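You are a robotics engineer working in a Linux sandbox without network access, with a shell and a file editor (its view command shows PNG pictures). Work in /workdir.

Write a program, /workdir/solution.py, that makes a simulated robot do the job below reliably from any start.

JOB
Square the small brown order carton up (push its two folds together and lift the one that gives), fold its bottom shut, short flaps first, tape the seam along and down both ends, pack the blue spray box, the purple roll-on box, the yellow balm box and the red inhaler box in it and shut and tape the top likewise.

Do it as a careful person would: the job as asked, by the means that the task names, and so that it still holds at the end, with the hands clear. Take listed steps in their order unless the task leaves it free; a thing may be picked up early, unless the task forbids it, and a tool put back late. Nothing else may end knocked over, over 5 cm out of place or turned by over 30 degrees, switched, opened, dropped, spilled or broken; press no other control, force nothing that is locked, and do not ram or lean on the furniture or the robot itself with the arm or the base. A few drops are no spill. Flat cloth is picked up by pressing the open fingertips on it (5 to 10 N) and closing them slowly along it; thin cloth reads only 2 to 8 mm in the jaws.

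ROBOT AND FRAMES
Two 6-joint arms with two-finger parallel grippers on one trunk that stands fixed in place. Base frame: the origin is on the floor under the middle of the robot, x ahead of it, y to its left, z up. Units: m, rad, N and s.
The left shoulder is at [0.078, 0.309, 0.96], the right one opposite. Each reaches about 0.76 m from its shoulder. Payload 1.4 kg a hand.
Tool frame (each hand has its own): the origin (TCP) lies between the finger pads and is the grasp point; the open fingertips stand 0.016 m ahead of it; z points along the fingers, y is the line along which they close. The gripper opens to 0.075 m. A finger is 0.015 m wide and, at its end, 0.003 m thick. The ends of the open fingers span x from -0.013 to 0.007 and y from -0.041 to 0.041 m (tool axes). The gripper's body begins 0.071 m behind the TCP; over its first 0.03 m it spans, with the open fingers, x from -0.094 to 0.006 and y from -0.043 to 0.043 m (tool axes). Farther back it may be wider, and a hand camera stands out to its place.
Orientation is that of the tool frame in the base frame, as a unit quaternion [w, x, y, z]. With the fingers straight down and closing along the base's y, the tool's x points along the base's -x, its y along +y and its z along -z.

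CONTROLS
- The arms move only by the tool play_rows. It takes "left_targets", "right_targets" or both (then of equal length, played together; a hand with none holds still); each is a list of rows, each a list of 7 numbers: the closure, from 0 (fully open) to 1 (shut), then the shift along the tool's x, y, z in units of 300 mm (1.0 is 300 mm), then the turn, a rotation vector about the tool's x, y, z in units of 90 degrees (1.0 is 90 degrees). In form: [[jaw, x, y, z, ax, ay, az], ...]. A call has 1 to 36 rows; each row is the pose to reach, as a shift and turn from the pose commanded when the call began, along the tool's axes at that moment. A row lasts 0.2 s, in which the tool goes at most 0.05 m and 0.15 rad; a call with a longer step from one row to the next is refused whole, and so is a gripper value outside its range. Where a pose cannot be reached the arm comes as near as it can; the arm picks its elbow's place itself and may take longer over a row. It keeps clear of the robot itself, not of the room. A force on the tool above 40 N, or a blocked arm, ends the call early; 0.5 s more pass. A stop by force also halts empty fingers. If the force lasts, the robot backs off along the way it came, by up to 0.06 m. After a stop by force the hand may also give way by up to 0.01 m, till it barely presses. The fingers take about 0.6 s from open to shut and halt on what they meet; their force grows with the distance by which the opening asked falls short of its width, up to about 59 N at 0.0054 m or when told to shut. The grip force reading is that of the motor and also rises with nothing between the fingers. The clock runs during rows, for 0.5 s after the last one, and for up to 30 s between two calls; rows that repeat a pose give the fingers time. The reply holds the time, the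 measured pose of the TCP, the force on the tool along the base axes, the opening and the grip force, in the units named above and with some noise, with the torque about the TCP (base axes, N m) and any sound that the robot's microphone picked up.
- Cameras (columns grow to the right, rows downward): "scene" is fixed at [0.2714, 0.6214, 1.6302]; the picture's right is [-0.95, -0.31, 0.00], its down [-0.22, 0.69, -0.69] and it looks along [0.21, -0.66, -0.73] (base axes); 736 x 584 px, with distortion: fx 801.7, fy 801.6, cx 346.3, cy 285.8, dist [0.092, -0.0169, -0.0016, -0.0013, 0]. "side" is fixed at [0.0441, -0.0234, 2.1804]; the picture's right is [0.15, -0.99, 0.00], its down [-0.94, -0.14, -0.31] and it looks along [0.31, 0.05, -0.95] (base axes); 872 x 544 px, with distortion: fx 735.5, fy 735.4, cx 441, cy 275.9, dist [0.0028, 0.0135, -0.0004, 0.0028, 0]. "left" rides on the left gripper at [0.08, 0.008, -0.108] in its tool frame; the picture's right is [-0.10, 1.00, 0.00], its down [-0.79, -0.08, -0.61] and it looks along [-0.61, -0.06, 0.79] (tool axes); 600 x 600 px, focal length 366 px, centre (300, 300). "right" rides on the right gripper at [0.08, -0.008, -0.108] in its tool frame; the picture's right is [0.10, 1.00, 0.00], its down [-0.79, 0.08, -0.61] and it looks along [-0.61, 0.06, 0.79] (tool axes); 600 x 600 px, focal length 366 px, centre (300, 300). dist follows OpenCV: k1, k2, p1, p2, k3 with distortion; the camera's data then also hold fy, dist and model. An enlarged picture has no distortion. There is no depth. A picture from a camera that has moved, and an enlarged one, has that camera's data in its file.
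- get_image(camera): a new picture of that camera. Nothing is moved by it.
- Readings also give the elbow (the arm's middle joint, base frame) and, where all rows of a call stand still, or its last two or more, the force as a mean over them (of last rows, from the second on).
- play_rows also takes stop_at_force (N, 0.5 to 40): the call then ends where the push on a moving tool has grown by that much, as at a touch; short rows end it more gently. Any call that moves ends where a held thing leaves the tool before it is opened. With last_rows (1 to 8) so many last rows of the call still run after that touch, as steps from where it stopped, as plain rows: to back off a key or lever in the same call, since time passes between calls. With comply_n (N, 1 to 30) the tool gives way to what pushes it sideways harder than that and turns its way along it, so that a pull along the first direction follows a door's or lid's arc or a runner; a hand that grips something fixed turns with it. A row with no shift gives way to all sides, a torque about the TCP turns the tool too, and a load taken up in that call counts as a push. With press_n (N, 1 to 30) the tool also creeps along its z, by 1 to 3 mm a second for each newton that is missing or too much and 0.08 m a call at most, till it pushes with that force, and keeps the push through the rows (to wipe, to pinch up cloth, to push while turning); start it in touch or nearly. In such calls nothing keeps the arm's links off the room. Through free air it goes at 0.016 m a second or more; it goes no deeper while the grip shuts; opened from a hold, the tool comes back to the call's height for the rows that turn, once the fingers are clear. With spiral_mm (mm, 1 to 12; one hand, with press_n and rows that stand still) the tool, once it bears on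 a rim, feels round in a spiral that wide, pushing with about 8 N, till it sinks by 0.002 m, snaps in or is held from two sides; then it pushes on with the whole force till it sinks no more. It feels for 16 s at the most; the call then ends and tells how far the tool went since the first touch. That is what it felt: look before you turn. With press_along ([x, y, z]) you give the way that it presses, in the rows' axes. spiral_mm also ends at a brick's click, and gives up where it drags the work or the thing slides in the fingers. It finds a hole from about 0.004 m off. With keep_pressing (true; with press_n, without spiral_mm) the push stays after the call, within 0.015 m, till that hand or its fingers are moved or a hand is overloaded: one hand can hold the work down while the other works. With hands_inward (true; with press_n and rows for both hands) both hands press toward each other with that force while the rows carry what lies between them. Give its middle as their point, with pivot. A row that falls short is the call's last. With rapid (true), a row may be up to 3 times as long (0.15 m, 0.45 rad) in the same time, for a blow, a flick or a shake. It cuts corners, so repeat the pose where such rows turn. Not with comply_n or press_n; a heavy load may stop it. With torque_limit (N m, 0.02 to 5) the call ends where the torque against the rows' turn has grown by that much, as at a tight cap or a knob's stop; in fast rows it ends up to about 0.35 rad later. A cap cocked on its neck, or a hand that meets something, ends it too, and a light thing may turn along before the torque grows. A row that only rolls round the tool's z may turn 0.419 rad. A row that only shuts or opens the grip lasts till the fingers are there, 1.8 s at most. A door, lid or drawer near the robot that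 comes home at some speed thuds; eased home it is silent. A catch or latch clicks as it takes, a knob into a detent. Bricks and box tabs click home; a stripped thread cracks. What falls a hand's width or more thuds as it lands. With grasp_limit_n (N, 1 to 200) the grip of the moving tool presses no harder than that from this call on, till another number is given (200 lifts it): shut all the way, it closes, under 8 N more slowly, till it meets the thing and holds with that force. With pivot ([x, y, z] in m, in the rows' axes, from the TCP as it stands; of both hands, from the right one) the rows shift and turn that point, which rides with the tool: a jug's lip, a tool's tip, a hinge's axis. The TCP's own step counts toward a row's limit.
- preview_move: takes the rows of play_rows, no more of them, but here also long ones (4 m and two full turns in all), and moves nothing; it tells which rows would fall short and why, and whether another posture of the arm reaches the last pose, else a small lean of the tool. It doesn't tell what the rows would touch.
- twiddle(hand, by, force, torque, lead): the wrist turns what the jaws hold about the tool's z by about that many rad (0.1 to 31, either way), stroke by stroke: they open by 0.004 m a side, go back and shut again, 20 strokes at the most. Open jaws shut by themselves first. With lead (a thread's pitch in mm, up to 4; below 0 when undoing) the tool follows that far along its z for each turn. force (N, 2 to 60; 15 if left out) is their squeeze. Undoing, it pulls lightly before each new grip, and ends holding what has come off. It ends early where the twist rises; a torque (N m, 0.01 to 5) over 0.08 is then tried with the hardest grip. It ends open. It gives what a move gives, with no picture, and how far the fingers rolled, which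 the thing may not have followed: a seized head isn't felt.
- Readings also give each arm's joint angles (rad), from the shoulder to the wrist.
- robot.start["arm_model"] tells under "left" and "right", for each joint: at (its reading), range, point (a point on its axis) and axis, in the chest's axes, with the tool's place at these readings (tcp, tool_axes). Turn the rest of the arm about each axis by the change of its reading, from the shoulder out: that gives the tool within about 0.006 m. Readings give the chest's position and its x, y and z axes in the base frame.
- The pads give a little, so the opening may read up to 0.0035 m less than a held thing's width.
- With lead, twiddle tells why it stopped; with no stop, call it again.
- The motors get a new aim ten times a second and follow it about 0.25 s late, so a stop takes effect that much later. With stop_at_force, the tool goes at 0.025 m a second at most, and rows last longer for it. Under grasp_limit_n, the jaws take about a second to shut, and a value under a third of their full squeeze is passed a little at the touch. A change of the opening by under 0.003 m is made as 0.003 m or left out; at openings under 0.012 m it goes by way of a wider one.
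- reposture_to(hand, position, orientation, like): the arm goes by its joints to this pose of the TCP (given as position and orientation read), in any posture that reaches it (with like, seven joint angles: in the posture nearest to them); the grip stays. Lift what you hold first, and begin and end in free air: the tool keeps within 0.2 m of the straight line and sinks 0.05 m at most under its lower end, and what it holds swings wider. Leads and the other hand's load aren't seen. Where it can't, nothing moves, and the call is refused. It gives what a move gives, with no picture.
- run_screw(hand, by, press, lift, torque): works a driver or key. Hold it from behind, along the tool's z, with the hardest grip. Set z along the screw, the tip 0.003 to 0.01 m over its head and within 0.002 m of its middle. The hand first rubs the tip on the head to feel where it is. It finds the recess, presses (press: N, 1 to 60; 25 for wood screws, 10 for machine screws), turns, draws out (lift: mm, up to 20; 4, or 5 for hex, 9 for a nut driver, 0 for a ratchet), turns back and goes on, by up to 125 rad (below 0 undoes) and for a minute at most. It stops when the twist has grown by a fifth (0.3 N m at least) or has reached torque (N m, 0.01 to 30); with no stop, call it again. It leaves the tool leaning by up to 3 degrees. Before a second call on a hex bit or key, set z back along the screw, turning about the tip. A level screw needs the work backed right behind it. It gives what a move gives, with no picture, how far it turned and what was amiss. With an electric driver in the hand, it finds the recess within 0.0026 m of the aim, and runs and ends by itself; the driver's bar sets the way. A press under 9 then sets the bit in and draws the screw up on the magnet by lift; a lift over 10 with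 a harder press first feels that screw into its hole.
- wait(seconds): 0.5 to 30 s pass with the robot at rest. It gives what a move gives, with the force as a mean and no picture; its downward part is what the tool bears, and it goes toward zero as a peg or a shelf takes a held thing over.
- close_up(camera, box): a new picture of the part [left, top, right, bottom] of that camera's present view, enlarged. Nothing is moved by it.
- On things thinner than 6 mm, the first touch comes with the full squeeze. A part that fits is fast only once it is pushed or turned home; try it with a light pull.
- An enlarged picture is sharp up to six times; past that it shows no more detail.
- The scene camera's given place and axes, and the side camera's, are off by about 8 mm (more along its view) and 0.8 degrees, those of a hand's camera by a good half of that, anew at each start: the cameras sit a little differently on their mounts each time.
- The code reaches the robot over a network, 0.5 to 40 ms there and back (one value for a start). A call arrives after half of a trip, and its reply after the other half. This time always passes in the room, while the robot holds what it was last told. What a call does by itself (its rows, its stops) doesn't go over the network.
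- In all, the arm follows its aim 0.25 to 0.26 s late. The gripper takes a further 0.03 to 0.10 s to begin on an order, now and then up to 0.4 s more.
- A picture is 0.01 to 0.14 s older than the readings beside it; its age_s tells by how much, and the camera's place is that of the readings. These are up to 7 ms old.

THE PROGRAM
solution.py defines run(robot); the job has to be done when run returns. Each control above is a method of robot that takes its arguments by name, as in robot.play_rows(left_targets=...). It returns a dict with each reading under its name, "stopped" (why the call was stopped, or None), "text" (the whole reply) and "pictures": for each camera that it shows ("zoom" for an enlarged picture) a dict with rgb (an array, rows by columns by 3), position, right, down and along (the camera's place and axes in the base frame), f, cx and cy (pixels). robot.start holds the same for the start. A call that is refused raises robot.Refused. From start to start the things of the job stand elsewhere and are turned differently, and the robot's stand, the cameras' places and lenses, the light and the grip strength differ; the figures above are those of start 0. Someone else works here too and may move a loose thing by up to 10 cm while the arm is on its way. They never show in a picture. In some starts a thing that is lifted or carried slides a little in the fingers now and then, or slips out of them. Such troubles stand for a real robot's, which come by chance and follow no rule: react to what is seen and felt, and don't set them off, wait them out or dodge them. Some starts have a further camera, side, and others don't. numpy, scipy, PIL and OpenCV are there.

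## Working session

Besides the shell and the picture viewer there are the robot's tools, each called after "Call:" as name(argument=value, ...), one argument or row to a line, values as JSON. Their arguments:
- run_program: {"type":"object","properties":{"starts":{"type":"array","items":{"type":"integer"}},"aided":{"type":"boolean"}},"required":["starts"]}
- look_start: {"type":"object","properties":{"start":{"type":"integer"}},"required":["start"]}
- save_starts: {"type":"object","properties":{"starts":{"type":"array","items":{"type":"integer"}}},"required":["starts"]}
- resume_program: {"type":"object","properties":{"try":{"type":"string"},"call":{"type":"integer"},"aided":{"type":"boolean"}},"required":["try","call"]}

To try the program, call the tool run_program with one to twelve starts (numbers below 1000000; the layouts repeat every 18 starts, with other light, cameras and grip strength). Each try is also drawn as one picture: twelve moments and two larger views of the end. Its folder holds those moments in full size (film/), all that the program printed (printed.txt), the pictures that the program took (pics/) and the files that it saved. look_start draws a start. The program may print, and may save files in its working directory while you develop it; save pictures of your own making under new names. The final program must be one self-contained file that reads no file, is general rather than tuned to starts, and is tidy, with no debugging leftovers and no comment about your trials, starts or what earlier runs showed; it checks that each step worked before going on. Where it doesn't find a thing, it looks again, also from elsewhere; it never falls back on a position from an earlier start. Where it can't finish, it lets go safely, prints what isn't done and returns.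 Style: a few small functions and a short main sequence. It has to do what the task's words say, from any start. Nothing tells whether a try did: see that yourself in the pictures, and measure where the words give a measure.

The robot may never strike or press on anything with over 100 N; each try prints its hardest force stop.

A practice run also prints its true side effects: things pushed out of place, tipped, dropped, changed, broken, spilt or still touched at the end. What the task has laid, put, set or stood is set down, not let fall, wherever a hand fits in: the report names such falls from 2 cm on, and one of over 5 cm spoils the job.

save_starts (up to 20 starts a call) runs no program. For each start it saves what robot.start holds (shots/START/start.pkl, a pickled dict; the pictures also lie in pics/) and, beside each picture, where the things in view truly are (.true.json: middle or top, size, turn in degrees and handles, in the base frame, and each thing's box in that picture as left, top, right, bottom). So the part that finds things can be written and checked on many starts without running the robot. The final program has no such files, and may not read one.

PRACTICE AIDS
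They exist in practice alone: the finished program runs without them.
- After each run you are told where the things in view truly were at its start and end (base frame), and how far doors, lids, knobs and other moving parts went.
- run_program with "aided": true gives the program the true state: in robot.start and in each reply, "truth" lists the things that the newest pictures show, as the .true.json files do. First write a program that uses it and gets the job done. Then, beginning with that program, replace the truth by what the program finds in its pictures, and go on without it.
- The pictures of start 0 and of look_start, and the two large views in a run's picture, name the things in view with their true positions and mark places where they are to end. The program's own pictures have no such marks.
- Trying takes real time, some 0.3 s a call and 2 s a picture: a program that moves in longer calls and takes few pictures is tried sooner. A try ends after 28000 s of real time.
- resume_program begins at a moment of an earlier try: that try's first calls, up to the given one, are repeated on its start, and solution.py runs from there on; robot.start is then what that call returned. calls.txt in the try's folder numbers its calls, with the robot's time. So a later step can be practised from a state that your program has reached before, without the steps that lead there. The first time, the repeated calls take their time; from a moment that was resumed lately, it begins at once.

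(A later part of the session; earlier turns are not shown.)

Call:
run_program(
  starts=[2000,2001,2002,2003,2004,2005],
)

```text
start 2000: the program ran to its end; ended at 1797 s after 1168 calls; force stops 0; side effects: none; picture: runs/158_start2000/film.png
truly, at the start (base frame, m): small brown order carton middle [0.425, -0.182, 0.742], turned -71.0 degrees; blue spray box middle [0.386, 0.194, 0.757], turned 170.0 degrees; small brown order carton inside top [0.38, -0.197, 0.818], turned -71.0 degrees; purple roll-on box middle [0.464, -0.002, 0.757], turned -177.0 degrees; yellow balm box middle [0.469, 0.087, 0.757], turned -176.0 degrees; red inhaler box middle [0.302, 0.03, 0.757], turned 37.0 degrees; small brown order carton left bottom flap middle [0.334, -0.186, 0.748], turned to 0.0 degrees (shut 90.0, open 0.0); small brown order carton left wall middle [0.416, -0.158, 0.748], turned to 2.0 degrees (shut 90.0, open 0.0); small brown order carton front bottom flap middle [0.338, -0.211, 0.742], turned to 0.0 degrees (shut 90.0, open 0.0); small brown order carton left top flap middle [0.499, -0.13, 0.748], turned to 0.0 degrees (shut 90.0, open 0.0); small brown order carton front top flap middle [0.511, -0.152, 0.742], turned to 0.0 degrees (shut 90.0, open 0.0); small brown order carton back bottom flap middle [0.387, -0.353, 0.751], turned to 0.0 degrees (shut 90.0, open 0.0); small brown order carton back wall middle [0.473, -0.324, 0.751], turned to 178.0 degrees (shut 90.0, open 0.0); small brown order carton back top flap middle [0.559, -0.294, 0.751], turned to 0.0 degrees (shut 90.0, open 0.0); carton leaflet middle [0.644, 0.065, 0.873], turned -90.0 degrees
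truly, at the end (base frame, m): small brown order carton middle [0.469, -0.112, 0.795], turned -49.0 degrees; blue spray box middle [0.391, -0.138, 0.788], turned 40.0 degrees; small brown order carton inside top [0.411, -0.162, 0.748], turned -49.0 degrees; purple roll-on box middle [0.437, -0.19, 0.788], turned -139.0 degrees; yellow balm box middle [0.364, -0.107, 0.788], turned -140.0 degrees; red inhaler box middle [0.465, -0.219, 0.788], turned 43.0 degrees; red tape gun middle [0.451, -0.572, 0.769], turned 10.0 degrees
truly, parts that move: small brown order carton left bottom flap turns from 90 (shut) to 0 (open) degrees: 0 at the start, 0 to 89.7 on the way, 89.7 at the end; small brown order carton left wall turns from 90 (shut) to 0 (open) degrees: 2 at the start, 2 to 88.3 on the way, 88.3 at the end; small brown order carton front bottom flap turns from 90 (shut) to 0 (open) degrees: 0 at the start, 0 to 90 on the way, 90 at the end; small brown order carton left top flap turns from 90 (shut) to 0 (open) degrees: 0 at the start, -0.4 to 100.3 on the way, 90 at the end; small brown order carton front top flap turns from 90 (shut) to 0 (open) degrees: 0 at the start, -1.3 to 90.3 on the way, 90.3 at the end; small brown order carton back bottom flap turns from 90 (shut) to 0 (open) degrees: 0 at the start, 0 to 90 on the way, 90 at the end; small brown order carton back wall turns from 90 (shut) to 0 (open) degrees: 178 at the start, 91.7 to 178 on the way, 91.7 at the end; small brown order carton back top flap turns from 90 (shut) to 0 (open) degrees: 0 at the start, -11.6 to 90.3 on the way, 90 at the end

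start 2001: the program ran to its end; ended at 1871 s after 1228 calls; force stops 1, the hardest at 40 N; side effects: none; picture: runs/158_start2001/film.png
truly, at the start (base frame, m): small brown order carton middle [0.395, -0.147, 0.742], turned -108.0 degrees; blue spray box middle [0.284, 0.301, 0.757], turned 43.0 degrees; small brown order carton inside top [0.35, -0.133, 0.818], turned -108.0 degrees; purple roll-on box middle [0.448, 0.285, 0.757], turned -118.0 degrees; yellow balm box middle [0.401, 0.142, 0.757], turned 2.0 degrees; red inhaler box middle [0.385, 0.06, 0.781], turned 4.0 degrees; small brown order carton left bottom flap middle [0.319, -0.097, 0.748], turned to 0.0 degrees (shut 90.0, open 0.0); small brown order carton front bottom flap middle [0.308, -0.12, 0.742], turned to 0.0 degrees (shut 90.0, open 0.0); small brown order carton left wall middle [0.403, -0.123, 0.748], turned to 2.0 degrees (shut 90.0, open 0.0); small brown order carton back bottom flap middle [0.262, -0.262, 0.751], turned to 0.0 degrees (shut 90.0, open 0.0); small brown order carton right bottom flap middle [0.259, -0.287, 0.744], turned to -0.0 degrees (shut 90.0, open 0.0); small brown order carton back wall middle [0.349, -0.29, 0.751], turned to 178.0 degrees (shut 90.0, open 0.0); small brown order carton left top flap middle [0.486, -0.15, 0.748], turned to 0.0 degrees (shut 90.0, open 0.0); small brown order carton front top flap middle [0.482, -0.175, 0.742], turned to 0.0 degrees (shut 90.0, open 0.0); small brown order carton right wall middle [0.342, -0.314, 0.744], turned to 2.0 degrees (shut 90.0, open 0.0); brown gift tray middle [0.5, 0.5, 0.755], turned -90.0 degrees
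truly, at the end (base frame, m): small brown order carton middle [0.474, -0.115, 0.795], turned -46.0 degrees; red tape gun middle [0.448, -0.522, 0.769], turned 9.0 degrees
truly, parts that move: small brown order carton left bottom flap turns from 90 (shut) to 0 (open) degrees: 0 at the start, 0 to 89.7 on the way, 89.7 at the end; small brown order carton front bottom flap turns from 90 (shut) to 0 (open) degrees: 0 at the start, 0 to 90 on the way, 90 at the end; small brown order carton left wall turns from 90 (shut) to 0 (open) degrees: 2 at the start, 2 to 89.1 on the way, 89.1 at the end; small brown order carton back bottom flap turns from 90 (shut) to 0 (open) degrees: 0 at the start, 0 to 90 on the way, 90 at the end; small brown order carton right bottom flap turns from 90 (shut) to 0 (open) degrees: -0 at the start, -0 to 89.7 on the way, 89.7 at the end; small brown order carton back wall turns from 90 (shut) to 0 (open) degrees: 178 at the start, 90.9 to 178 on the way, 90.9 at the end; small brown order carton left top flap turns from 90 (shut) to 0 (open) degrees: 0 at the start, 0 to 100.2 on the way, 90 at the end; small brown order carton front top flap turns from 90 (shut) to 0 (open) degrees: 0 at the start, -1.6 to 90.3 on the way, 90.3 at the end
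!! call 140 store_boxes:1677 tumble:1476 play:1419 send:505 send:498 take:516
Trouble: a move ended early: out of reach
!! call 233 store_boxes:1677 slide_box:1487 slide:1324 press:406 send:498 take:516
Trouble: a move ended early: stopped in row 5 (left hand): the force on the tool passed its limit at 40 N (the readings are from after the stop); the

start 2002: the program ran to its end; ended at 1819 s after 1164 calls; force stops 0; side effects: none; picture: runs/158_start2002/film.png
truly, at the start (base frame, m): small brown order carton middle [0.51, -0.115, 0.742], turned -90.0 degrees; blue spray box middle [0.475, 0.265, 0.781], turned 0.0 degrees; small brown order carton inside top [0.463, -0.115, 0.818], turned -90.0 degrees; purple roll-on box middle [0.479, 0.197, 0.781], turned 0.0 degrees; yellow balm box middle [0.541, 0.129, 0.757], turned 0.0 degrees; red inhaler box middle [0.479, 0.061, 0.781], turned 0.0 degrees; small brown order carton left bottom flap middle [0.423, -0.09, 0.748], turned to 0.0 degrees (shut 90.0, open 0.0); small brown order carton front bottom flap middle [0.419, -0.115, 0.742], turned to 0.0 degrees (shut 90.0, open 0.0); small brown order carton back bottom flap middle [0.419, -0.265, 0.751], turned to 0.0 degrees (shut 90.0, open 0.0); small brown order carton left wall middle [0.51, -0.09, 0.748], turned to 2.0 degrees (shut 90.0, open 0.0); small brown order carton right bottom flap middle [0.423, -0.29, 0.744], turned to -0.0 degrees (shut 90.0, open 0.0); small brown order carton back wall middle [0.51, -0.265, 0.751], turned to 178.0 degrees (shut 90.0, open 0.0); small brown order carton right wall middle [0.51, -0.29, 0.744], turned to 2.0 degrees (shut 90.0, open 0.0); small brown order carton left top flap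 middle [0.597, -0.09, 0.748], turned to 0.0 degrees (shut 90.0, open 0.0); small brown order carton front top flap middle [0.601, -0.115, 0.742], turned to 0.0 degrees (shut 90.0, open 0.0); small brown order carton back top flap middle [0.601, -0.265, 0.751], turned to 0.0 degrees (shut 90.0, open 0.0)
truly, at the end (base frame, m): small brown order carton middle [0.493, -0.115, 0.795], turned -46.0 degrees; blue spray box middle [0.414, -0.143, 0.788], turned 44.0 degrees; small brown order carton inside top [0.438, -0.169, 0.748], turned -46.0 degrees; purple roll-on box middle [0.468, -0.193, 0.788], turned 45.0 degrees; yellow balm box middle [0.498, -0.227, 0.788], turned 45.0 degrees; red inhaler box middle [0.385, -0.115, 0.788], turned 45.0 degrees
truly, parts that move: small brown order carton left bottom flap turns from 90 (shut) to 0 (open) degrees: 0 at the start, 0 to 103 on the way, 89.7 at the end; small brown order carton front bottom flap turns from 90 (shut) to 0 (open) degrees: 0 at the start, -0.8 to 90.3 on the way, 90 at the end; small brown order carton back bottom flap turns from 90 (shut) to 0 (open) degrees: 0 at the start, -2 to 90.3 on the way, 90 at the end; small brown order carton left wall turns from 90 (shut) to 0 (open) degrees: 2 at the start, 2 to 135 on the way, 89 at the end; small brown order carton right bottom flap turns from 90 (shut) to 0 (open) degrees: -0 at the start, -0 to 97.5 on the way, 89.7 at the end; small brown order carton back wall turns from 90 (shut) to 0 (open) degrees: 178 at the start, 45 to 178 on the way, 91 at the end; small brown order carton right wall turns from 90 (shut) to 0 (open) degrees: 2 at the start, 2 to 135 on the way, 89 at the end; small brown order carton left top flap turns from 90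 (shut) to 0 (open) degrees: 0 at the start, 0 to 100.2 on the way, 90 at the end

start 2003: the program ran to its end; ended at 2222 s after 1412 calls; force stops 0; side effects: none; picture: runs/158_start2003/film.png
truly, at the start (base frame, m): small brown order carton middle [0.41, -0.115, 0.742], turned -90.0 degrees; blue spray box middle [0.401, 0.316, 0.757], turned -85.0 degrees; small brown order carton inside top [0.363, -0.115, 0.818], turned -90.0 degrees; purple roll-on box middle [0.379, 0.197, 0.781], turned 0.0 degrees; yellow balm box middle [0.437, 0.1, 0.757], turned 107.0 degrees; red inhaler box middle [0.293, 0.035, 0.757], turned 3.0 degrees; small brown order carton left bottom flap middle [0.323, -0.09, 0.748], turned to 0.0 degrees (shut 90.0, open 0.0); small brown order carton front bottom flap middle [0.319, -0.115, 0.742], turned to 0.0 degrees (shut 90.0, open 0.0); small brown order carton left wall middle [0.41, -0.09, 0.748], turned to 2.0 degrees (shut 90.0, open 0.0); small brown order carton back bottom flap middle [0.319, -0.265, 0.751], turned to 0.0 degrees (shut 90.0, open 0.0); small brown order carton right bottom flap middle [0.323, -0.29, 0.744], turned to -0.0 degrees (shut 90.0, open 0.0); small brown order carton left top flap middle [0.497, -0.09, 0.748], turned to 0.0 degrees (shut 90.0, open 0.0); small brown order carton back wall middle [0.41, -0.265, 0.751], turned to 178.0 degrees (shut 90.0, open 0.0); small brown order carton front top flap middle [0.501, -0.115, 0.742], turned to 0.0 degrees (shut 90.0, open 0.0); small brown order carton right wall middle [0.41, -0.29, 0.744], turned to 2.0 degrees (shut 90.0, open 0.0); carton leaflet middle [0.644, 0.115, 0.873], turned -90.0 degrees
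truly, at the end (base frame, m): small brown order carton middle [0.484, -0.113, 0.795], turned -50.0 degrees; blue spray box middle [0.45, -0.191, 0.788], turned -140.0 degrees; small brown order carton inside top [0.425, -0.163, 0.748], turned -50.0 degrees; purple roll-on box middle [0.406, -0.14, 0.788], turned 39.0 degrees; yellow balm box middle [0.38, -0.107, 0.788], turned -140.0 degrees; red inhaler box middle [0.478, -0.222, 0.788], turned 41.0 degrees; red tape gun middle [0.451, -0.52, 0.769], turned 10.0 degrees
truly, parts that move: small brown order carton left bottom flap turns from 90 (shut) to 0 (open) degrees: 0 at the start, 0 to 89.7 on the way, 89.7 at the end; small brown order carton front bottom flap turns from 90 (shut) to 0 (open) degrees: 0 at the start, 0 to 90 on the way, 90 at the end; small brown order carton left wall turns from 90 (shut) to 0 (open) degrees: 2 at the start, 2 to 88.4 on the way, 88.4 at the end; small brown order carton back bottom flap turns from 90 (shut) to 0 (open) degrees: 0 at the start, 0 to 90 on the way, 90 at the end; small brown order carton right bottom flap turns from 90 (shut) to 0 (open) degrees: -0 at the start, -0 to 89.7 on the way, 89.7 at the end; small brown order carton left top flap turns from 90 (shut) to 0 (open) degrees: 0 at the start, 0 to 100.2 on the way, 90 at the end; small brown order carton back wall turns from 90 (shut) to 0 (open) degrees: 178 at the start, 91.6 to 178 on the way, 91.6 at the end; small brown order carton front top flap turns from 90 (shut) to 0 (open) degrees: 0 at the start, -1.1 to 90.3 on the way, 90.3 at the end

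start 2004: the program ran to its end; ended at 1916 s after 1245 calls; force stops 0; side effects: none; picture: runs/158_start2004/film.png
truly, at the start (base frame, m): small brown order carton middle [0.465, -0.149, 0.742], turned -99.0 degrees; blue spray box middle [0.508, 0.298, 0.757], turned 71.0 degrees; small brown order carton inside top [0.418, -0.142, 0.818], turned -99.0 degrees; purple roll-on box middle [0.596, 0.138, 0.757], turned 95.0 degrees; yellow balm box middle [0.415, 0.117, 0.781], turned 3.0 degrees; red inhaler box middle [0.538, 0.025, 0.781], turned -164.0 degrees; small brown order carton left bottom flap middle [0.382, -0.111, 0.748], turned to 0.0 degrees (shut 90.0, open 0.0); small brown order carton front bottom flap middle [0.375, -0.135, 0.742], turned to 0.0 degrees (shut 90.0, open 0.0); small brown order carton back bottom flap middle [0.352, -0.283, 0.751], turned to 0.0 degrees (shut 90.0, open 0.0); small brown order carton right bottom flap middle [0.352, -0.309, 0.744], turned to -0.0 degrees (shut 90.0, open 0.0); small brown order carton left wall middle [0.469, -0.125, 0.748], turned to 2.0 degrees (shut 90.0, open 0.0); small brown order carton back wall middle [0.442, -0.298, 0.751], turned to 178.0 degrees (shut 90.0, open 0.0); small brown order carton right wall middle [0.438, -0.323, 0.744], turned to 2.0 degrees (shut 90.0, open 0.0); small brown order carton left top flap middle [0.555, -0.138, 0.748], turned to 0.0 degrees (shut 90.0, open 0.0); small brown order carton front top flap middle [0.555, -0.164, 0.742], turned to 0.0 degrees (shut 90.0, open 0.0); small brown order carton back top flap middle [0.532, -0.312, 0.751], turned to 0.0 degrees (shut 90.0, open 0.0)
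truly, at the end (base frame, m): small brown order carton middle [0.489, -0.113, 0.795], turned -47.0 degrees; blue spray box middle [0.412, -0.145, 0.788], turned 43.0 degrees; purple roll-on box middle [0.462, -0.193, 0.788], turned -137.0 degrees; yellow balm box middle [0.384, -0.113, 0.788], turned 42.0 degrees; red inhaler box middle [0.49, -0.225, 0.788], turned -135.0 degrees
truly, parts that move: small brown order carton left bottom flap turns from 90 (shut) to 0 (open) degrees: 0 at the start, 0 to 109.4 on the way, 89.7 at the end; small brown order carton front bottom flap turns from 90 (shut) to 0 (open) degrees: 0 at the start, -0.7 to 90.3 on the way, 90 at the end; small brown order carton back bottom flap turns from 90 (shut) to 0 (open) degrees: 0 at the start, -1.5 to 90.3 on the way, 90 at the end; small brown order carton right bottom flap turns from 90 (shut) to 0 (open) degrees: -0 at the start, -0 to 99.4 on the way, 89.7 at the end; small brown order carton left wall turns from 90 (shut) to 0 (open) degrees: 2 at the start, 2 to 135 on the way, 88.3 at the end; small brown order carton back wall turns from 90 (shut) to 0 (open) degrees: 178 at the start, 45 to 178 on the way, 91.7 at the end; small brown order carton right wall turns from 90 (shut) to 0 (open) degrees: 2 at the start, 2 to 135 on the way, 88.3 at the end; small brown order carton left top flap turns from 90 (shut) to 0 (open) degrees: 0 at the start, -1.5 to 100.2 on the way, 90 at the end
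!! call 465 stand_up:2019 carry_by_flap:1992
Trouble: the flap was not gripped

start 2005: the program ran to its end; ended at 1731 s after 1091 calls; force stops 0; side effects: none; picture: runs/158_start2005/film.png
truly, at the start (base frame, m): small brown order carton middle [0.409, -0.214, 0.742], turned -117.0 degrees; blue spray box middle [0.337, 0.266, 0.757], turned -126.0 degrees; small brown order carton inside top [0.367, -0.192, 0.818], turned -117.0 degrees; purple roll-on box middle [0.43, 0.162, 0.757], turned -11.0 degrees; yellow balm box middle [0.491, 0.012, 0.757], turned -78.0 degrees; red inhaler box middle [0.409, 0.048, 0.781], turned -91.0 degrees; small brown order carton left bottom flap middle [0.343, -0.152, 0.748], turned to 0.0 degrees (shut 90.0, open 0.0); small brown order carton front bottom flap middle [0.328, -0.172, 0.742], turned to 0.0 degrees (shut 90.0, open 0.0); small brown order carton left wall middle [0.42, -0.192, 0.748], turned to 2.0 degrees (shut 90.0, open 0.0); small brown order carton back bottom flap middle [0.259, -0.305, 0.751], turned to 0.0 degrees (shut 90.0, open 0.0); small brown order carton right bottom flap middle [0.251, -0.329, 0.744], turned to -0.0 degrees (shut 90.0, open 0.0); small brown order carton back wall middle [0.34, -0.347, 0.751], turned to 178.0 degrees (shut 90.0, open 0.0); small brown order carton right wall middle [0.328, -0.37, 0.744], turned to 2.0 degrees (shut 90.0, open 0.0); small brown order carton left top flap middle [0.498, -0.232, 0.748], turned to 0.0 degrees (shut 90.0, open 0.0); small brown order carton front top flap middle [0.49, -0.256, 0.742], turned to 0.0 degrees (shut 90.0, open 0.0); small brown order carton back top flap middle [0.421, -0.389, 0.751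], turned to 0.0 degrees (shut 90.0, open 0.0)
truly, at the end (base frame, m): small brown order carton middle [0.47, -0.111, 0.795], turned -49.0 degrees; blue spray box middle [0.466, -0.22, 0.788], turned -138.0 degrees; small brown order carton inside top [0.411, -0.161, 0.748], turned -49.0 degrees; purple roll-on box middle [0.367, -0.103, 0.788], turned -140.0 degrees; yellow balm box middle [0.392, -0.136, 0.788], turned -140.0 degrees; red inhaler box middle [0.438, -0.189, 0.788], turned -139.0 degrees; red tape gun middle [0.449, -0.571, 0.769], turned 10.0 degrees
truly, parts that move: small brown order carton left bottom flap turns from 90 (shut) to 0 (open) degrees: 0 at the start, 0 to 89.7 on the way, 89.7 at the end; small brown order carton front bottom flap turns from 90 (shut) to 0 (open) degrees: 0 at the start, 0 to 90 on the way, 90 at the end; small brown order carton left wall turns from 90 (shut) to 0 (open) degrees: 2 at the start, 2 to 88.1 on the way, 88.1 at the end; small brown order carton back bottom flap turns from 90 (shut) to 0 (open) degrees: 0 at the start, 0 to 90 on the way, 90 at the end; small brown order carton right bottom flap turns from 90 (shut) to 0 (open) degrees: -0 at the start, -0 to 89.7 on the way, 89.7 at the end; small brown order carton back wall turns from 90 (shut) to 0 (open) degrees: 178 at the start, 91.9 to 178 on the way, 91.9 at the end; small brown order carton right wall turns from 90 (shut) to 0 (open) degrees: 2 at the start, 2 to 88.1 on the way, 88.1 at the end; small brown order carton left top flap turns from 90 (shut) to 0 (open) degrees: 0 at the start, -1.1 to 100.2 on the way, 90 at the end
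```

```bash
cd /workdir; for s in 2000 2001 2002 2003 2004 2005; do echo == $s; grep -E "tape [0-9]|The carton is|did not" runs/158_start$s/log.txt runs/158_start$s/printed.txt | cut -d: -f2- | cut -c1-150; done; ls runs/158_start2000 runs/158_start2000/film | head -60
```

```text
== 2000
  656 tape 4 [32 31 31 30 32 32 30 10 12 30 29]
  1135 tape 4 [30 29 33 33 32 31 32 23 23 33 32]
== 2001
  714 tape 4 [30 30 29 30 32 31 31 17 18 30 30]
  1195 tape 4 [29 29 29 29 30 31 33 25 25 33 32]
== 2002
  647 tape 4 [33 28 33 34 33 32 32 22 20 31 30]
  1132 tape 4 [31 29 27 28 29 30 30 18 18 33 32]
== 2003
  877 tape 4 [31 31 31 32 32 32 32 26 23 35 35]
  1380 tape 12 [32 33 49 35 34 36 33 21 21 32 31]
== 2004
  734 tape 8 [32 31 32 32 32 31 28 22 22 35 33]
  1212 tape 4 [32 30 25 30 33 32 32 21 19 35 33]
== 2005
  580 tape 4 [29 28 29 29 29 29 30 15 16 33 30]
  1058 tape 4 [29 29 28 29 33 32 29 23 27 31 31]
runs/158_start2000:
calls.txt
film
film.png
log.txt
my_tape0_left.jpg
my_tape0_right.jpg
my_tape1_left.jpg
my_tape1_right.jpg
pics
printed.txt
solution.py
st_1.pkl
st_10.pkl
st_11.pkl
st_2.pkl
st_3.pkl
st_4.pkl
st_5.pkl
st_6.pkl
st_7.pkl
st_8.pkl
st_9.pkl
st_c1045.pkl
st_c105.pkl
st_c1118.pkl
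st_c1129.pkl
st_c130.pkl
st_c151.pkl
st_c175.pkl
st_c200.pkl
st_c219.pkl
st_c244.pkl
st_c269.pkl
st_c290.pkl
st_c315.pkl
st_c338.pkl
st_c541.pkl
st_c639.pkl
st_c650.pkl
st_c730.pkl
st_c768.pkl
st_c793.pkl
st_c830.pkl
st_c852.pkl
st_c890.pkl
st_c914.pkl
st_c949.pkl
st_g750.pkl
st_g756.pkl
st_g760.pkl
st_g813.pkl
st_g818.pkl
st_g822.pkl
st_g872.pkl
st_g878.pkl
st_g882.pkl
st_g931.pkl
st_g937.pkl
st_g941.pkl
```

View /workdir/runs/158_start2001/film.png

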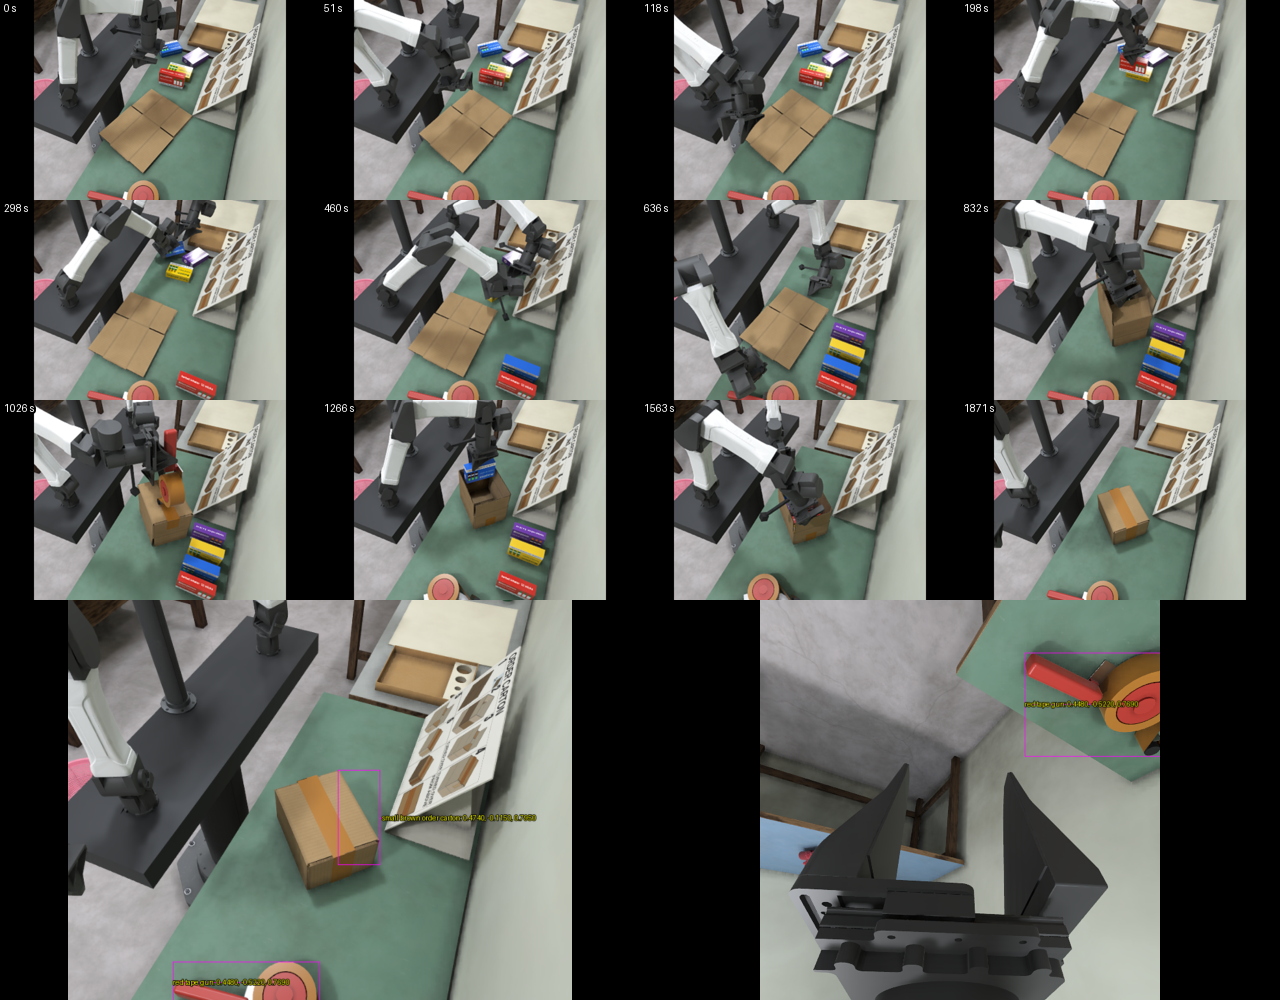

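```bash
cd /workdir; grep -nE "^ *(13[5-9]|14[0-2]|22[5-9]|23[0-4]) " runs/158_start2001/log.txt | cut -c1-260; echo; sed -n '136,142p;229,235p' runs/158_start2001/calls.txt | cut -c1-300; echo; grep -nE "^ *(45[0-9]|46[0-9]) " runs/158_start2004/log.txt | cut -c1-260; sed -n '455,467p' runs/158_start2004/calls.txt | cut -c1-250
```

```text
136 226.6 s play_rows
137 227.5 s play_rows
138 228.4 s play_rows
139 229.1 s reposture_to
140 229.8 s reposture_to
141 231.0 s play_rows
142 231.7 s play_rows
229 356.2 s play_rows
230 356.9 s play_rows
231 358.3 s play_rows
232 359.1 s reposture_to
233 359.8 s reposture_to
234 361.0 s play_rows
235 361.7 s play_rows

455 724.4 s close_up
456 728.6 s play_rows
457 735.8 s play_rows
458 735.8 s get_image
459 735.8 s close_up
460 735.8 s close_up
461 737.5 s play_rows
462 738.3 s play_rows
463 740.4 s play_rows
464 742.5 s play_rows
465 743.2 s play_rows
466 744.4 s play_rows
467 745.1 s play_rows
```

```bash
cd /workdir; sed -n 1,215p src/p5_boxes.py
```

```text
# ---------------------------------------------------------------------------- sliding, clamping, carrying

TABLE_FRICTION = 0.27
TURN_RATE = {'carton': 200, 'box': 330}    # degrees that a flat thing follows for each metre that it slides


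def table_spot(bot, x, y, heading):
    return spot_of(bot.table @ pose([x, y, 0], turn(Z, heading)))


def in_table(bot, spot):
    return spot_of(inverse(bot.table) @ on_table(spot))


def near_spot(a, b, distance, angle):
    return np.linalg.norm(a[:2] - b[:2]) < distance and abs(wrap(a[2] - b[2], 180)) < angle


def footing(bot, spots, size, ignore):
    """For a rectangle at each spot, the gap to other things and how far its middle is on the table."""
    spots = np.asarray(spots)
    u, v = (np.linspace(-side / 2, side / 2, int(side / 0.02) + 2) for side in size[:2])
    rim = np.array([(a, b, 0.005, 1) for a in u for b in v if a in u[[0, -1]] or b in v[[0, len(v) // 2, -1]]])
    frames = hinge(2, np.radians(spots[..., 2]), spots * [1, 1, 0] + TABLE * Z)
    gap = gap_to_shape(rim @ frames.swapaxes(-1, -2) * [1, 1, 1, 0], others_than(bot, *ignore))
    middle = at(inverse(bot.table), frames[..., :3, 3])[..., :2] - [TABLE_TOP[0] / 2, 0]
    return gap, (TABLE_TOP / 2 - np.abs(middle)).min(-1)


def stroke(start, goal, via=None):
    """Spots along a way on the table, turning evenly with the distance."""
    corners = np.array([start[:2]] + ([] if via is None else [via]) + [goal[:2]])
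    along = np.r_[0, np.cumsum(np.linalg.norm(np.diff(corners, axis=0), axis=1) + 1e-6)]
    return np.c_[corners, start[2] + wrap(goal[2] - start[2], 180) * along / along[-1]], along[-1]


def can_slide(bot, name, size, spots):
    """Whether the way keeps off other things and on the table, or gets no worse than it begins."""
    fine = np.concatenate([np.linspace(a, b, 7) for a, b in zip(spots, spots[1:])])
    gap, inside = footing(bot, fine, size, (name,))
    return gap.min() > min(gap[0] - 0.002, 0.006) and inside.min() > min(inside[0] - 0.002, 0.045)


def free_ways(bot, name, size, goal):
    """Ways to slide a thing to goal, with a detour where it has to turn much; the best come first."""
    start = bot.places[name]
    needed = abs(wrap(goal[2] - start[2], 180)) / TURN_RATE['carton' if name == 'carton' else 'box']
    vias = [(start + goal)[:2] / 2 + r * way(a)[:2] for r in (0.03, 0.05, 0.07, 0.1) for a in range(0, 360, 30)]
    ways = sorted((stroke(start, goal, via) for via in [None] + vias), key=lambda w: max(w[1], 3 * needed - 2 * w[1]))
    return (spots for spots, _ in ways[:40 if name == 'carton' else 12] if can_slide(bot, name, size, spots))


def slide_grip(arm, name, size, spots):
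    """The best way to press open fingertips on a flat thing all along spots, in its top's frame."""
    if name == 'carton':
        points, swings = [np.array([x, y, 0]) for x in (0, -0.07, 0.07) for y in (0, -0.04)], range(0, 360, 30)
    else:
        points, swings = [0 * X, 0.02 * X, -0.02 * X], [a + b for a in (0, 180) for b in (0, 20, -20, 40, -40, 55, -55)]
    choices = list(itertools.product(points, swings, (0, 12, -12, 24, -24, 36, -36, -48)))
    grips = np.array([tip_at(point, facing(swing, 90 - lean)) for point, swing, lean in choices])
    tops = np.array([on_table(spot, size[2]) for spot in spots])
    scores = arm.rate(tops @ grips[:, None], ignore=(name, 'table'), opening=0.07,
                      touch=joined([arm.bot.obstacles['table'], block_on_table(spots[0], size)]))
    best = (scores - [0.02 * np.linalg.norm(point) + 5e-5 * abs(lean) for point, _, lean in choices]).argmax()
    return grips[best] if scores[best] > 0.006 else None


def slide(arm, name, size, spots, grip, force=11):
    """Drags a flat thing through spots with the fingertips, which are above the first."""
    poses = [on_table(spot, size[2]) @ grip for spot in spots]
    arm.move(shifted(poses[0], 0.008 * Z))
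    arm.settle()
    arm.press(-force * Z, poses[0], step=0.004)
    for a, b, T in zip(spots, spots[1:], poses[1:]):
        arm.press(-force * Z + TABLE_FRICTION * force * unit(np.r_[(b - a)[:2], 1e-9]))
        arm.move(T, step=0.012, angle=4)
    arm.press(0 * Z)
    arm.move(arm.raised(poses[-1], 0.03), arm.raised(poses[-1], 0.09))
    del arm.bot.obstacles[name]


def hover(arm, T, opening, height=0.09):
    """Brings a hand above T, and the other one out of its way."""
    if not arm.other.busy:
        rest(arm.other)
    arm.travel(arm.raised(T, height), opening)


def track_flat_carton(bot, *arms):
    spot = bot.places['carton']
    middle = np.r_[spot[:2], TABLE]
    views = [bot.look(arm) for arm in arms] + bot.look_fixed(middle, 0.3)
    fit = Fit(bot, lying_carton, spot, [0.02, 0.02, 8], views, ('brown',), 0.03, others_than(bot, 'carton'))
    if fit.quality < 0.55 or fit.support < 80 or (fit.doubt > [0.002, 0.002, 1]).any():
        views.append(look_at(bot.right, middle, distances=(0.3, 0.45), slopes=(50, 85)))
        fit.x = find_flat_carton(bot, views)
    put_flat_carton(bot, fit.x)


def slide_carton(bot, goal, distance, angle):
    """Brings the flat carton near a spot, stroke by stroke."""
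    arm = bot.right
    for _ in range(8):
        start = bot.places['carton']
        if near_spot(start, goal, distance, angle):
            return
        grips = ((spots, slide_grip(arm, 'carton', FLAT_CARTON, spots))
                 for spots in free_ways(bot, 'carton', FLAT_CARTON, goal))
        spots, grip = next((found for found in grips if found[1] is not None), (None, None))
        check(grip is not None, 'there is no way to slide the carton')
        hover(arm, on_table(start, FLAT_CARTON[2]) @ grip, 0.07, 0.15)
        track_flat_carton(bot, arm)
        if near_spot(bot.places['carton'], start, 0.01, 3):
            hover(arm, on_table(start, FLAT_CARTON[2]) @ grip, 0.07, 0.06)
            slide(arm, 'carton', FLAT_CARTON, spots, grip)
            put_flat_carton(bot, spots[-1])
            arm.move(arm.raised(arm.goal, 0.08))
            track_flat_carton(bot, arm)
    check(near_spot(bot.places['carton'], goal, 2 * distance, 2 * angle), 'the carton does not follow the hand')


def shift_carton_aside(bot):
    """Makes room in the middle of the table by sliding the carton toward the tape gun."""
    spots = np.array([table_spot(bot, 0.105, y, -90) for y in np.arange(-0.25, 0.1, 0.005)])
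    gap, _ = footing(bot, spots, FLAT_CARTON, ('carton',) + BOXES)
    slide_carton(bot, spots[(gap > 0.02).argmax()], 0.015, 5)


class Clamp:
    """A finger pad of each hand on the two ends of a thing's x axis, which rolls between them.

    Only the pads grip, so the jaws are open, and the other finger reaches past the thing's edge.
    frames are the thing's poses along the way and rolls how far it has rolled at each. The
    hands' paths have two more poses at either end: gap outside the thing, and drawn back.
    """

    def __init__(self, bot, name, shape, contact, frames, rolls, gap, opening):
        self.bot, self.frames, self.opening = bot, np.pad(frames, ((2, 2), (0, 0), (0, 0)), 'edge'), opening
        self.paths, self.pads, self.score = {}, {}, 1
        toward_left = 1 if frames[0][1, 0] > 0 else -1
        for arm in bot.arms:
            tools, pads, costs = clamp_tools(-arm.side * toward_left, tuple(contact), tuple(rolls), gap, opening)
            idle = np.c_[pads * [1, -1, 1], np.ones(len(pads))]
            clear = gap_to_shape(np.einsum('nkij,nj->nki', tools, idle) * [1, 1, 1, 0], shape) > 0.007
            options, pads, costs = self.frames @ tools[clear], pads[clear], costs[clear]
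            scores = arm.rate(options, ignore=(name,), opening=opening, touch=moved(shape, self.frames[:, None, None]))
            best = (np.minimum(scores, 0.012) - costs - (scores < 0.003)).argmax()
            self.paths[arm], self.pads[arm] = options[best], pads[best]
            self.score = min(self.score, scores[best] if scores[best] >= 0.003 else -1)
            if self.score < 0:
                return
        apart = gap_between_arms(*(arm.balls(arm.solve(path)[0], opening) for arm, path in self.paths.items()))
        self.score = min(self.score, apart.min() + 0.004)

    def hover(self):
        for arm, path in self.paths.items():
            arm.travel(path[0], self.opening)

    def squeeze(self, index, force, lift=0, **how):
        """Pushes toward the other hand's pad, since the soft arms would else slip past each other."""
        left, right = (at(arm.place, pad) for arm, pad in self.pads.items())
        axis = self.frames[index][:3, :3] @ self.frames[index - 1][:3, :3].T @ unit(right - left)
        self.bot.move({arm: [path[index]] for arm, path in self.paths.items()}, **how,
                      pushes={arm: (lift / 2 * Z - force * arm.side * axis, pad) for arm, pad in self.pads.items()})

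    def play(self, force, weight):
        last = len(self.frames) - 3
        self.bot.move({arm: path[:2] for arm, path in self.paths.items()}, step=0.015)
        self.bot.settle(*self.paths)
        self.bot.move({arm: line(path[1], path[2], 6)[4:5] for arm, path in self.paths.items()}, step=0.004)
        for index in range(2, last + 1):
            self.squeeze(index, force, weight * (2 < index < last), step=0.008 if index > 2 else 0.003, angle=4)
        self.squeeze(last, 0, step=0.003)
        self.bot.move({arm: path[-2:] for arm, path in self.paths.items()}, step=0.015)


@functools.cache
def clamp_tools(sign, contact, rolls, gap, opening):
    """Ways to hold a pad against an end: the tool in the thing's frames, the touching point and a cost."""
    tools, pads, costs = [], [], []
    points = [(contact + outside * X) * [sign, 1, 1] for outside in (gap, *[0] * len(rolls), gap)]
    for lean, spin in itertools.product((28, 34), (-110, -90, -70, 70, 90, 110)):
        R = facing(90 + 90 * sign, 90 - lean, spin)
        pad = TIP + [0.006, -opening / 2, 0] * np.clip(-5 * sign * R[0], -1, 1)
        for follow, start in itertools.product((1, 0.6, 0.3, 0), range(-75, 46, 15)):
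            path = [tip_at(point, turn(X, start + (follow - 1) * roll) @ R, pad)
                    for point, roll in zip(points, (rolls[0], *rolls, rolls[-1]))]
            tools.append([backed(path[0], 0.065), *path, backed(path[-1], 0.05)])
            pads.append(pad)
            costs.append(0.004 * (1 - follow) * (2 if abs(spin) == 90 else 1) + 1e-4 * abs(lean - 34))
    return np.array(tools), np.array(pads), np.array(costs)


def stood_up(spots):
    """Where flat boxes come to stand when they are rolled to their right."""
    return spots + (BOX[1] + BOX[2]) / 2 * way(spots[..., 2] - 90)


def room_to_stand(bot, colour, spots):
    gap, inside = footing(bot, stood_up(spots), BOX, (colour,))
    return (gap > 0.016) & (inside > 0.04)


def tumbling(bot, colour, spot):
    """The better of the two ways to stand a flat box on a long side: the clamp and where it ends."""
    found, size, rolls = [], box_size(True), (0, 15, 35, 55, 75, 90)
    spots = np.array([spot, spot + [0, 0, 180]])
    for spot in spots[room_to_stand(bot, colour, spots)]:
        start = on_table(spot, size[2] / 2)
        frames = [shifted(turned(start, start[:3, 0], roll, at(start, -size / 2 * [0, 1, 1])), 0.003 * (0 < roll < 90) * Z)
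                  for roll in rolls]
        clamp = Clamp(bot, colour, blocks((np.eye(4), size)), (size[0] / 2, 0.024, 0), frames, rolls, 0.012, 0.064)
        found.append((clamp, stood_up(spot)))
    return max(found, key=lambda way_up: way_up[0].score, default=(None, None))
```

```bash
cd /workdir; grep -nE "^ *(13[0-9]|14[0-2]|22[0-9]|23[0-4]) " runs/158_start2001/log.txt | cut -c1-260 | head; head -c 1500 runs/158_start2001/log.txt; echo; grep -n "" runs/158_start2004/log.txt | sed -n '1,400p' | grep -E "4[56][0-9]|Trouble|==" | cut -c1-200 | head -30; sed -n 215,290p src/p5_boxes.py
```

```text
  fixed ['scene', 'side'] offs [-0.1  1.2 -0.2 -1.4  0.4 -0.1] [-0.3  0.6  0.3  2.2 -1.1 -5.1]
== 1 get its bearings: call 42 t=81 real 64 cpu 5
  table [ 0.223 -0.16   0.   ]

== 2 find the things: call 62 t=128 real 52 cpu 13
  fixed ['scene', 'side'] offs [-0.1  1.1 -0.3 -1.4  0.3 -0.1] [-0.3  0.6  0.3  2.2 -1.1 -5.1]
== 3 slide the carton aside: call 103 t=182 real 35 cpu 2
  128 carry_box right red [ 0.637 -0.396  0.474]  21s
   NOTE 137 ["right hand out of reach, approached as far as the arm can: row 2 (row 2: the arm would meet the robot's body; short by 0.006 m and 0.0 rad)"]
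   NOTE 138 ["right hand out of reach, approached as far as the arm can: row 1 (row 1: the arm would meet the robot's body; short by 0.027 m and 0.017 rad)"]
!! call 140 store_boxes:1677 tumble:1476 play:1419 send:505 send:498 take:516
Trouble: a move ended early: out of reach
  159 found carton [  0.331  -0.257 -93.468] lying fold 2 [0. 0. 0. 0.] T None yaw None tilt None 
  194 tumble blue [ 0.329  0.257 41.253]  31s
   NOTE 202 ["right hand out of reach, approached as far as the arm can: row 6 (row 6: the arm would meet the robot's body; short by 0.008 m and 0.0 rad)"]
   NOTE 204 ["right hand out of reach, approached as far as the arm can: row 1 (row 1: the arm would meet the robot's body; short by 0.019 m and 0.035 rad)"]
  219 carry_box right blue [ 0.637 -0.332  0.597]  27s
   NOTE 231 ['stopped in row 5 (left hand): the force on the tool passed its limit at 40 N (the readings are from aft
2:== 1 get its bearings: call 40 t=82 real 63 cpu 5
5:== 2 find the things: call 58 t=126 real 62 cpu 13
7:== 3 slide the carton aside: call 78 t=160 real 21 cpu 1
18:== 4 stand the boxes aside: call 296 t=463 real 225 cpu 12
21:== 5 square the carton: call 455 t=724 real 177 cpu 10
22:!! call 465 stand_up:2019 carry_by_flap:1992
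23:Trouble: the flap was not gripped
26:== 6 stand it up: call 516 t=817 real 77 cpu 18
32:== state c607 call 607 t=960
38:== state c711 call 711 t=1130
41:== 7 shut and tape its bottom: call 734 t=1164 real 309 cpu 18
45:== 8 turn it over: call 786 t=1242 real 57 cpu 10
50:== state c847 call 847 t=1329
54:== state c907 call 907 t=1406
59:== state c967 call 967 t=1480
63:== state c1032 call 1032 t=1561
64:== 9 pack the boxes: call 1034 t=1564 real 281 cpu 36
70:== state c1128 call 1128 t=1718
74:== state c1195 call 1195 t=1838
77:== 10 shut and tape its top: call 1212 t=1866 real 235 cpu 11
78:== 11 put the tape gun back: call 1236 t=1903 real 19 cpu 2


def tumble(bot, colour):
    """Stands a flat box up, if a close look confirms that this can be done where it lies."""
    start = bot.places[colour]
    tumbling(bot, colour, start)[0].hover()
    track_box(bot, colour, *bot.arms)
    clamp, end = tumbling(bot, colour, bot.places[colour])
    if bot.flat[colour] and near_spot(bot.places[colour], start, 0.01, 6) and clamp and clamp.score > 0:
        clamp.hover()
        clamp.play(3.9, 1.5)
        put_box(bot, colour, end, False)
        track_box(bot, colour, *bot.arms)


def slide_box(bot, arm, colour, spots, grip):
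    size = box_size(True)
    hover(arm, on_table(spots[0], size[2]) @ grip, 0.07)
    track_box(bot, colour, arm)
    if bot.flat[colour] and near_spot(bot.places[colour], spots[0], 0.006, 5):
        hover(arm, on_table(spots[0], size[2]) @ grip, 0.07, 0.06)
        slide(arm, colour, size, spots, grip)
        put_box(bot, colour, spots[-1], True)
        track_box(bot, colour, arm)


def slide_to_tumble(bot, colour):
    """A short slide to where a flat box can be stood up well, as the details for slide_box."""
    start, size = bot.places[colour], box_size(True)
    goals = np.array([table_spot(bot, x, y, 0)[:2].tolist() + [heading] for x in np.arange(0.05, 0.3, 0.02)
                      for y in np.arange(-0.1, 0.32, 0.02) for heading in range(30, 151, 15)])
    length = np.maximum(np.linalg.norm((goals - start)[:, :2], axis=1), np.abs(wrap(goals[:, 2] - start[2], 180)) / TURN_RATE['box'])
    goals = goals[np.argsort(0.4 * length + np.linalg.norm(goals[:, :2] - [0.38, -0.02], axis=1) + np.abs(goals[:, 2] - 90) / 500)]
    gap, _ = footing(bot, goals, size + [0.04, 0, 0], (colour,))
    goals = goals[(gap > 0.006) & np.any([room_to_stand(bot, colour, goals + [0, 0, flip]) for flip in (0, 180)], 0)]
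    ways = (next(free_ways(bot, colour, size, goal), None) for goal in goals[:150])
    for spots in itertools.islice((spots for spots in ways if spots is not None), 12):
        clamp, _ = tumbling(bot, colour, spots[-1])
        for arm in bot.arms if clamp and clamp.score > 0.009 and not near_spot(spots[-1], start, 0.012, 6) else ():
            grip = slide_grip(arm, colour, size, spots)
            if grip is not None:
                return arm, colour, spots, grip


def slide_apart(bot, colour):
    """A slide that takes a flat box farther from its neighbours, as the details for slide_box."""
    start, size = bot.places[colour], box_size(True)
    goals = np.array([start + length * way(heading) for length in (0.03, 0.06, 0.1) for heading in range(0, 360, 20)])
    gap, _ = footing(bot, np.r_[goals, [start]], size, (colour,))
    for k in np.argsort(-gap):
        spots = stroke(start, goals[k % len(goals)])[0]
        for arm in bot.arms if gap[k] > gap[-1] + 0.012 and can_slide(bot, colour, size, spots) else ():
            grip = slide_grip(arm, colour, size, spots)
            if grip is not None:
                return arm, colour, spots, grip


BOX_LOAD = np.array(list(itertools.product((-0.05, -0.017, 0.017, 0.05), [0], (0.018, 0.041, 0.064), [0.02]))), BOX[2] / 2 * Z, 1.2


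def box_grips(choices, depth):
    return np.array([tip_at([offset * np.cos(np.radians(flip)), 0, BOX[2] - depth], facing(flip, 90 - lean))
                     for flip, offset, lean in choices])


def carry_grip(arm, colour, *spots):
    """The best grip on a standing box that serves at all spots: its score, pose and opening."""
    choices = list(itertools.product((0, 180), (0, -0.02, 0.02, -0.035), (0, 10, -10, 20, 30, 40, 48)))
    grips, found = box_grips(choices, 0.03), []
    options = np.array([on_table(spot, lift) for spot in spots for lift in (0, 0.04)]) @ grips[:, None]
    costs = np.array([0.05 * abs(offset) + 4e-5 * abs(lean) for _, offset, lean in choices])
    for opening in (0.06, 0.048):
        scores = np.minimum(arm.rate(options, ignore=(colour,), opening=opening), 0.008)
        best = (scores - costs - (scores < 0.001)).argmax()
        found.append((scores[best], grips[best], opening))
    return max(found, key=lambda grip: grip[0] + grip[2] / 4)
```

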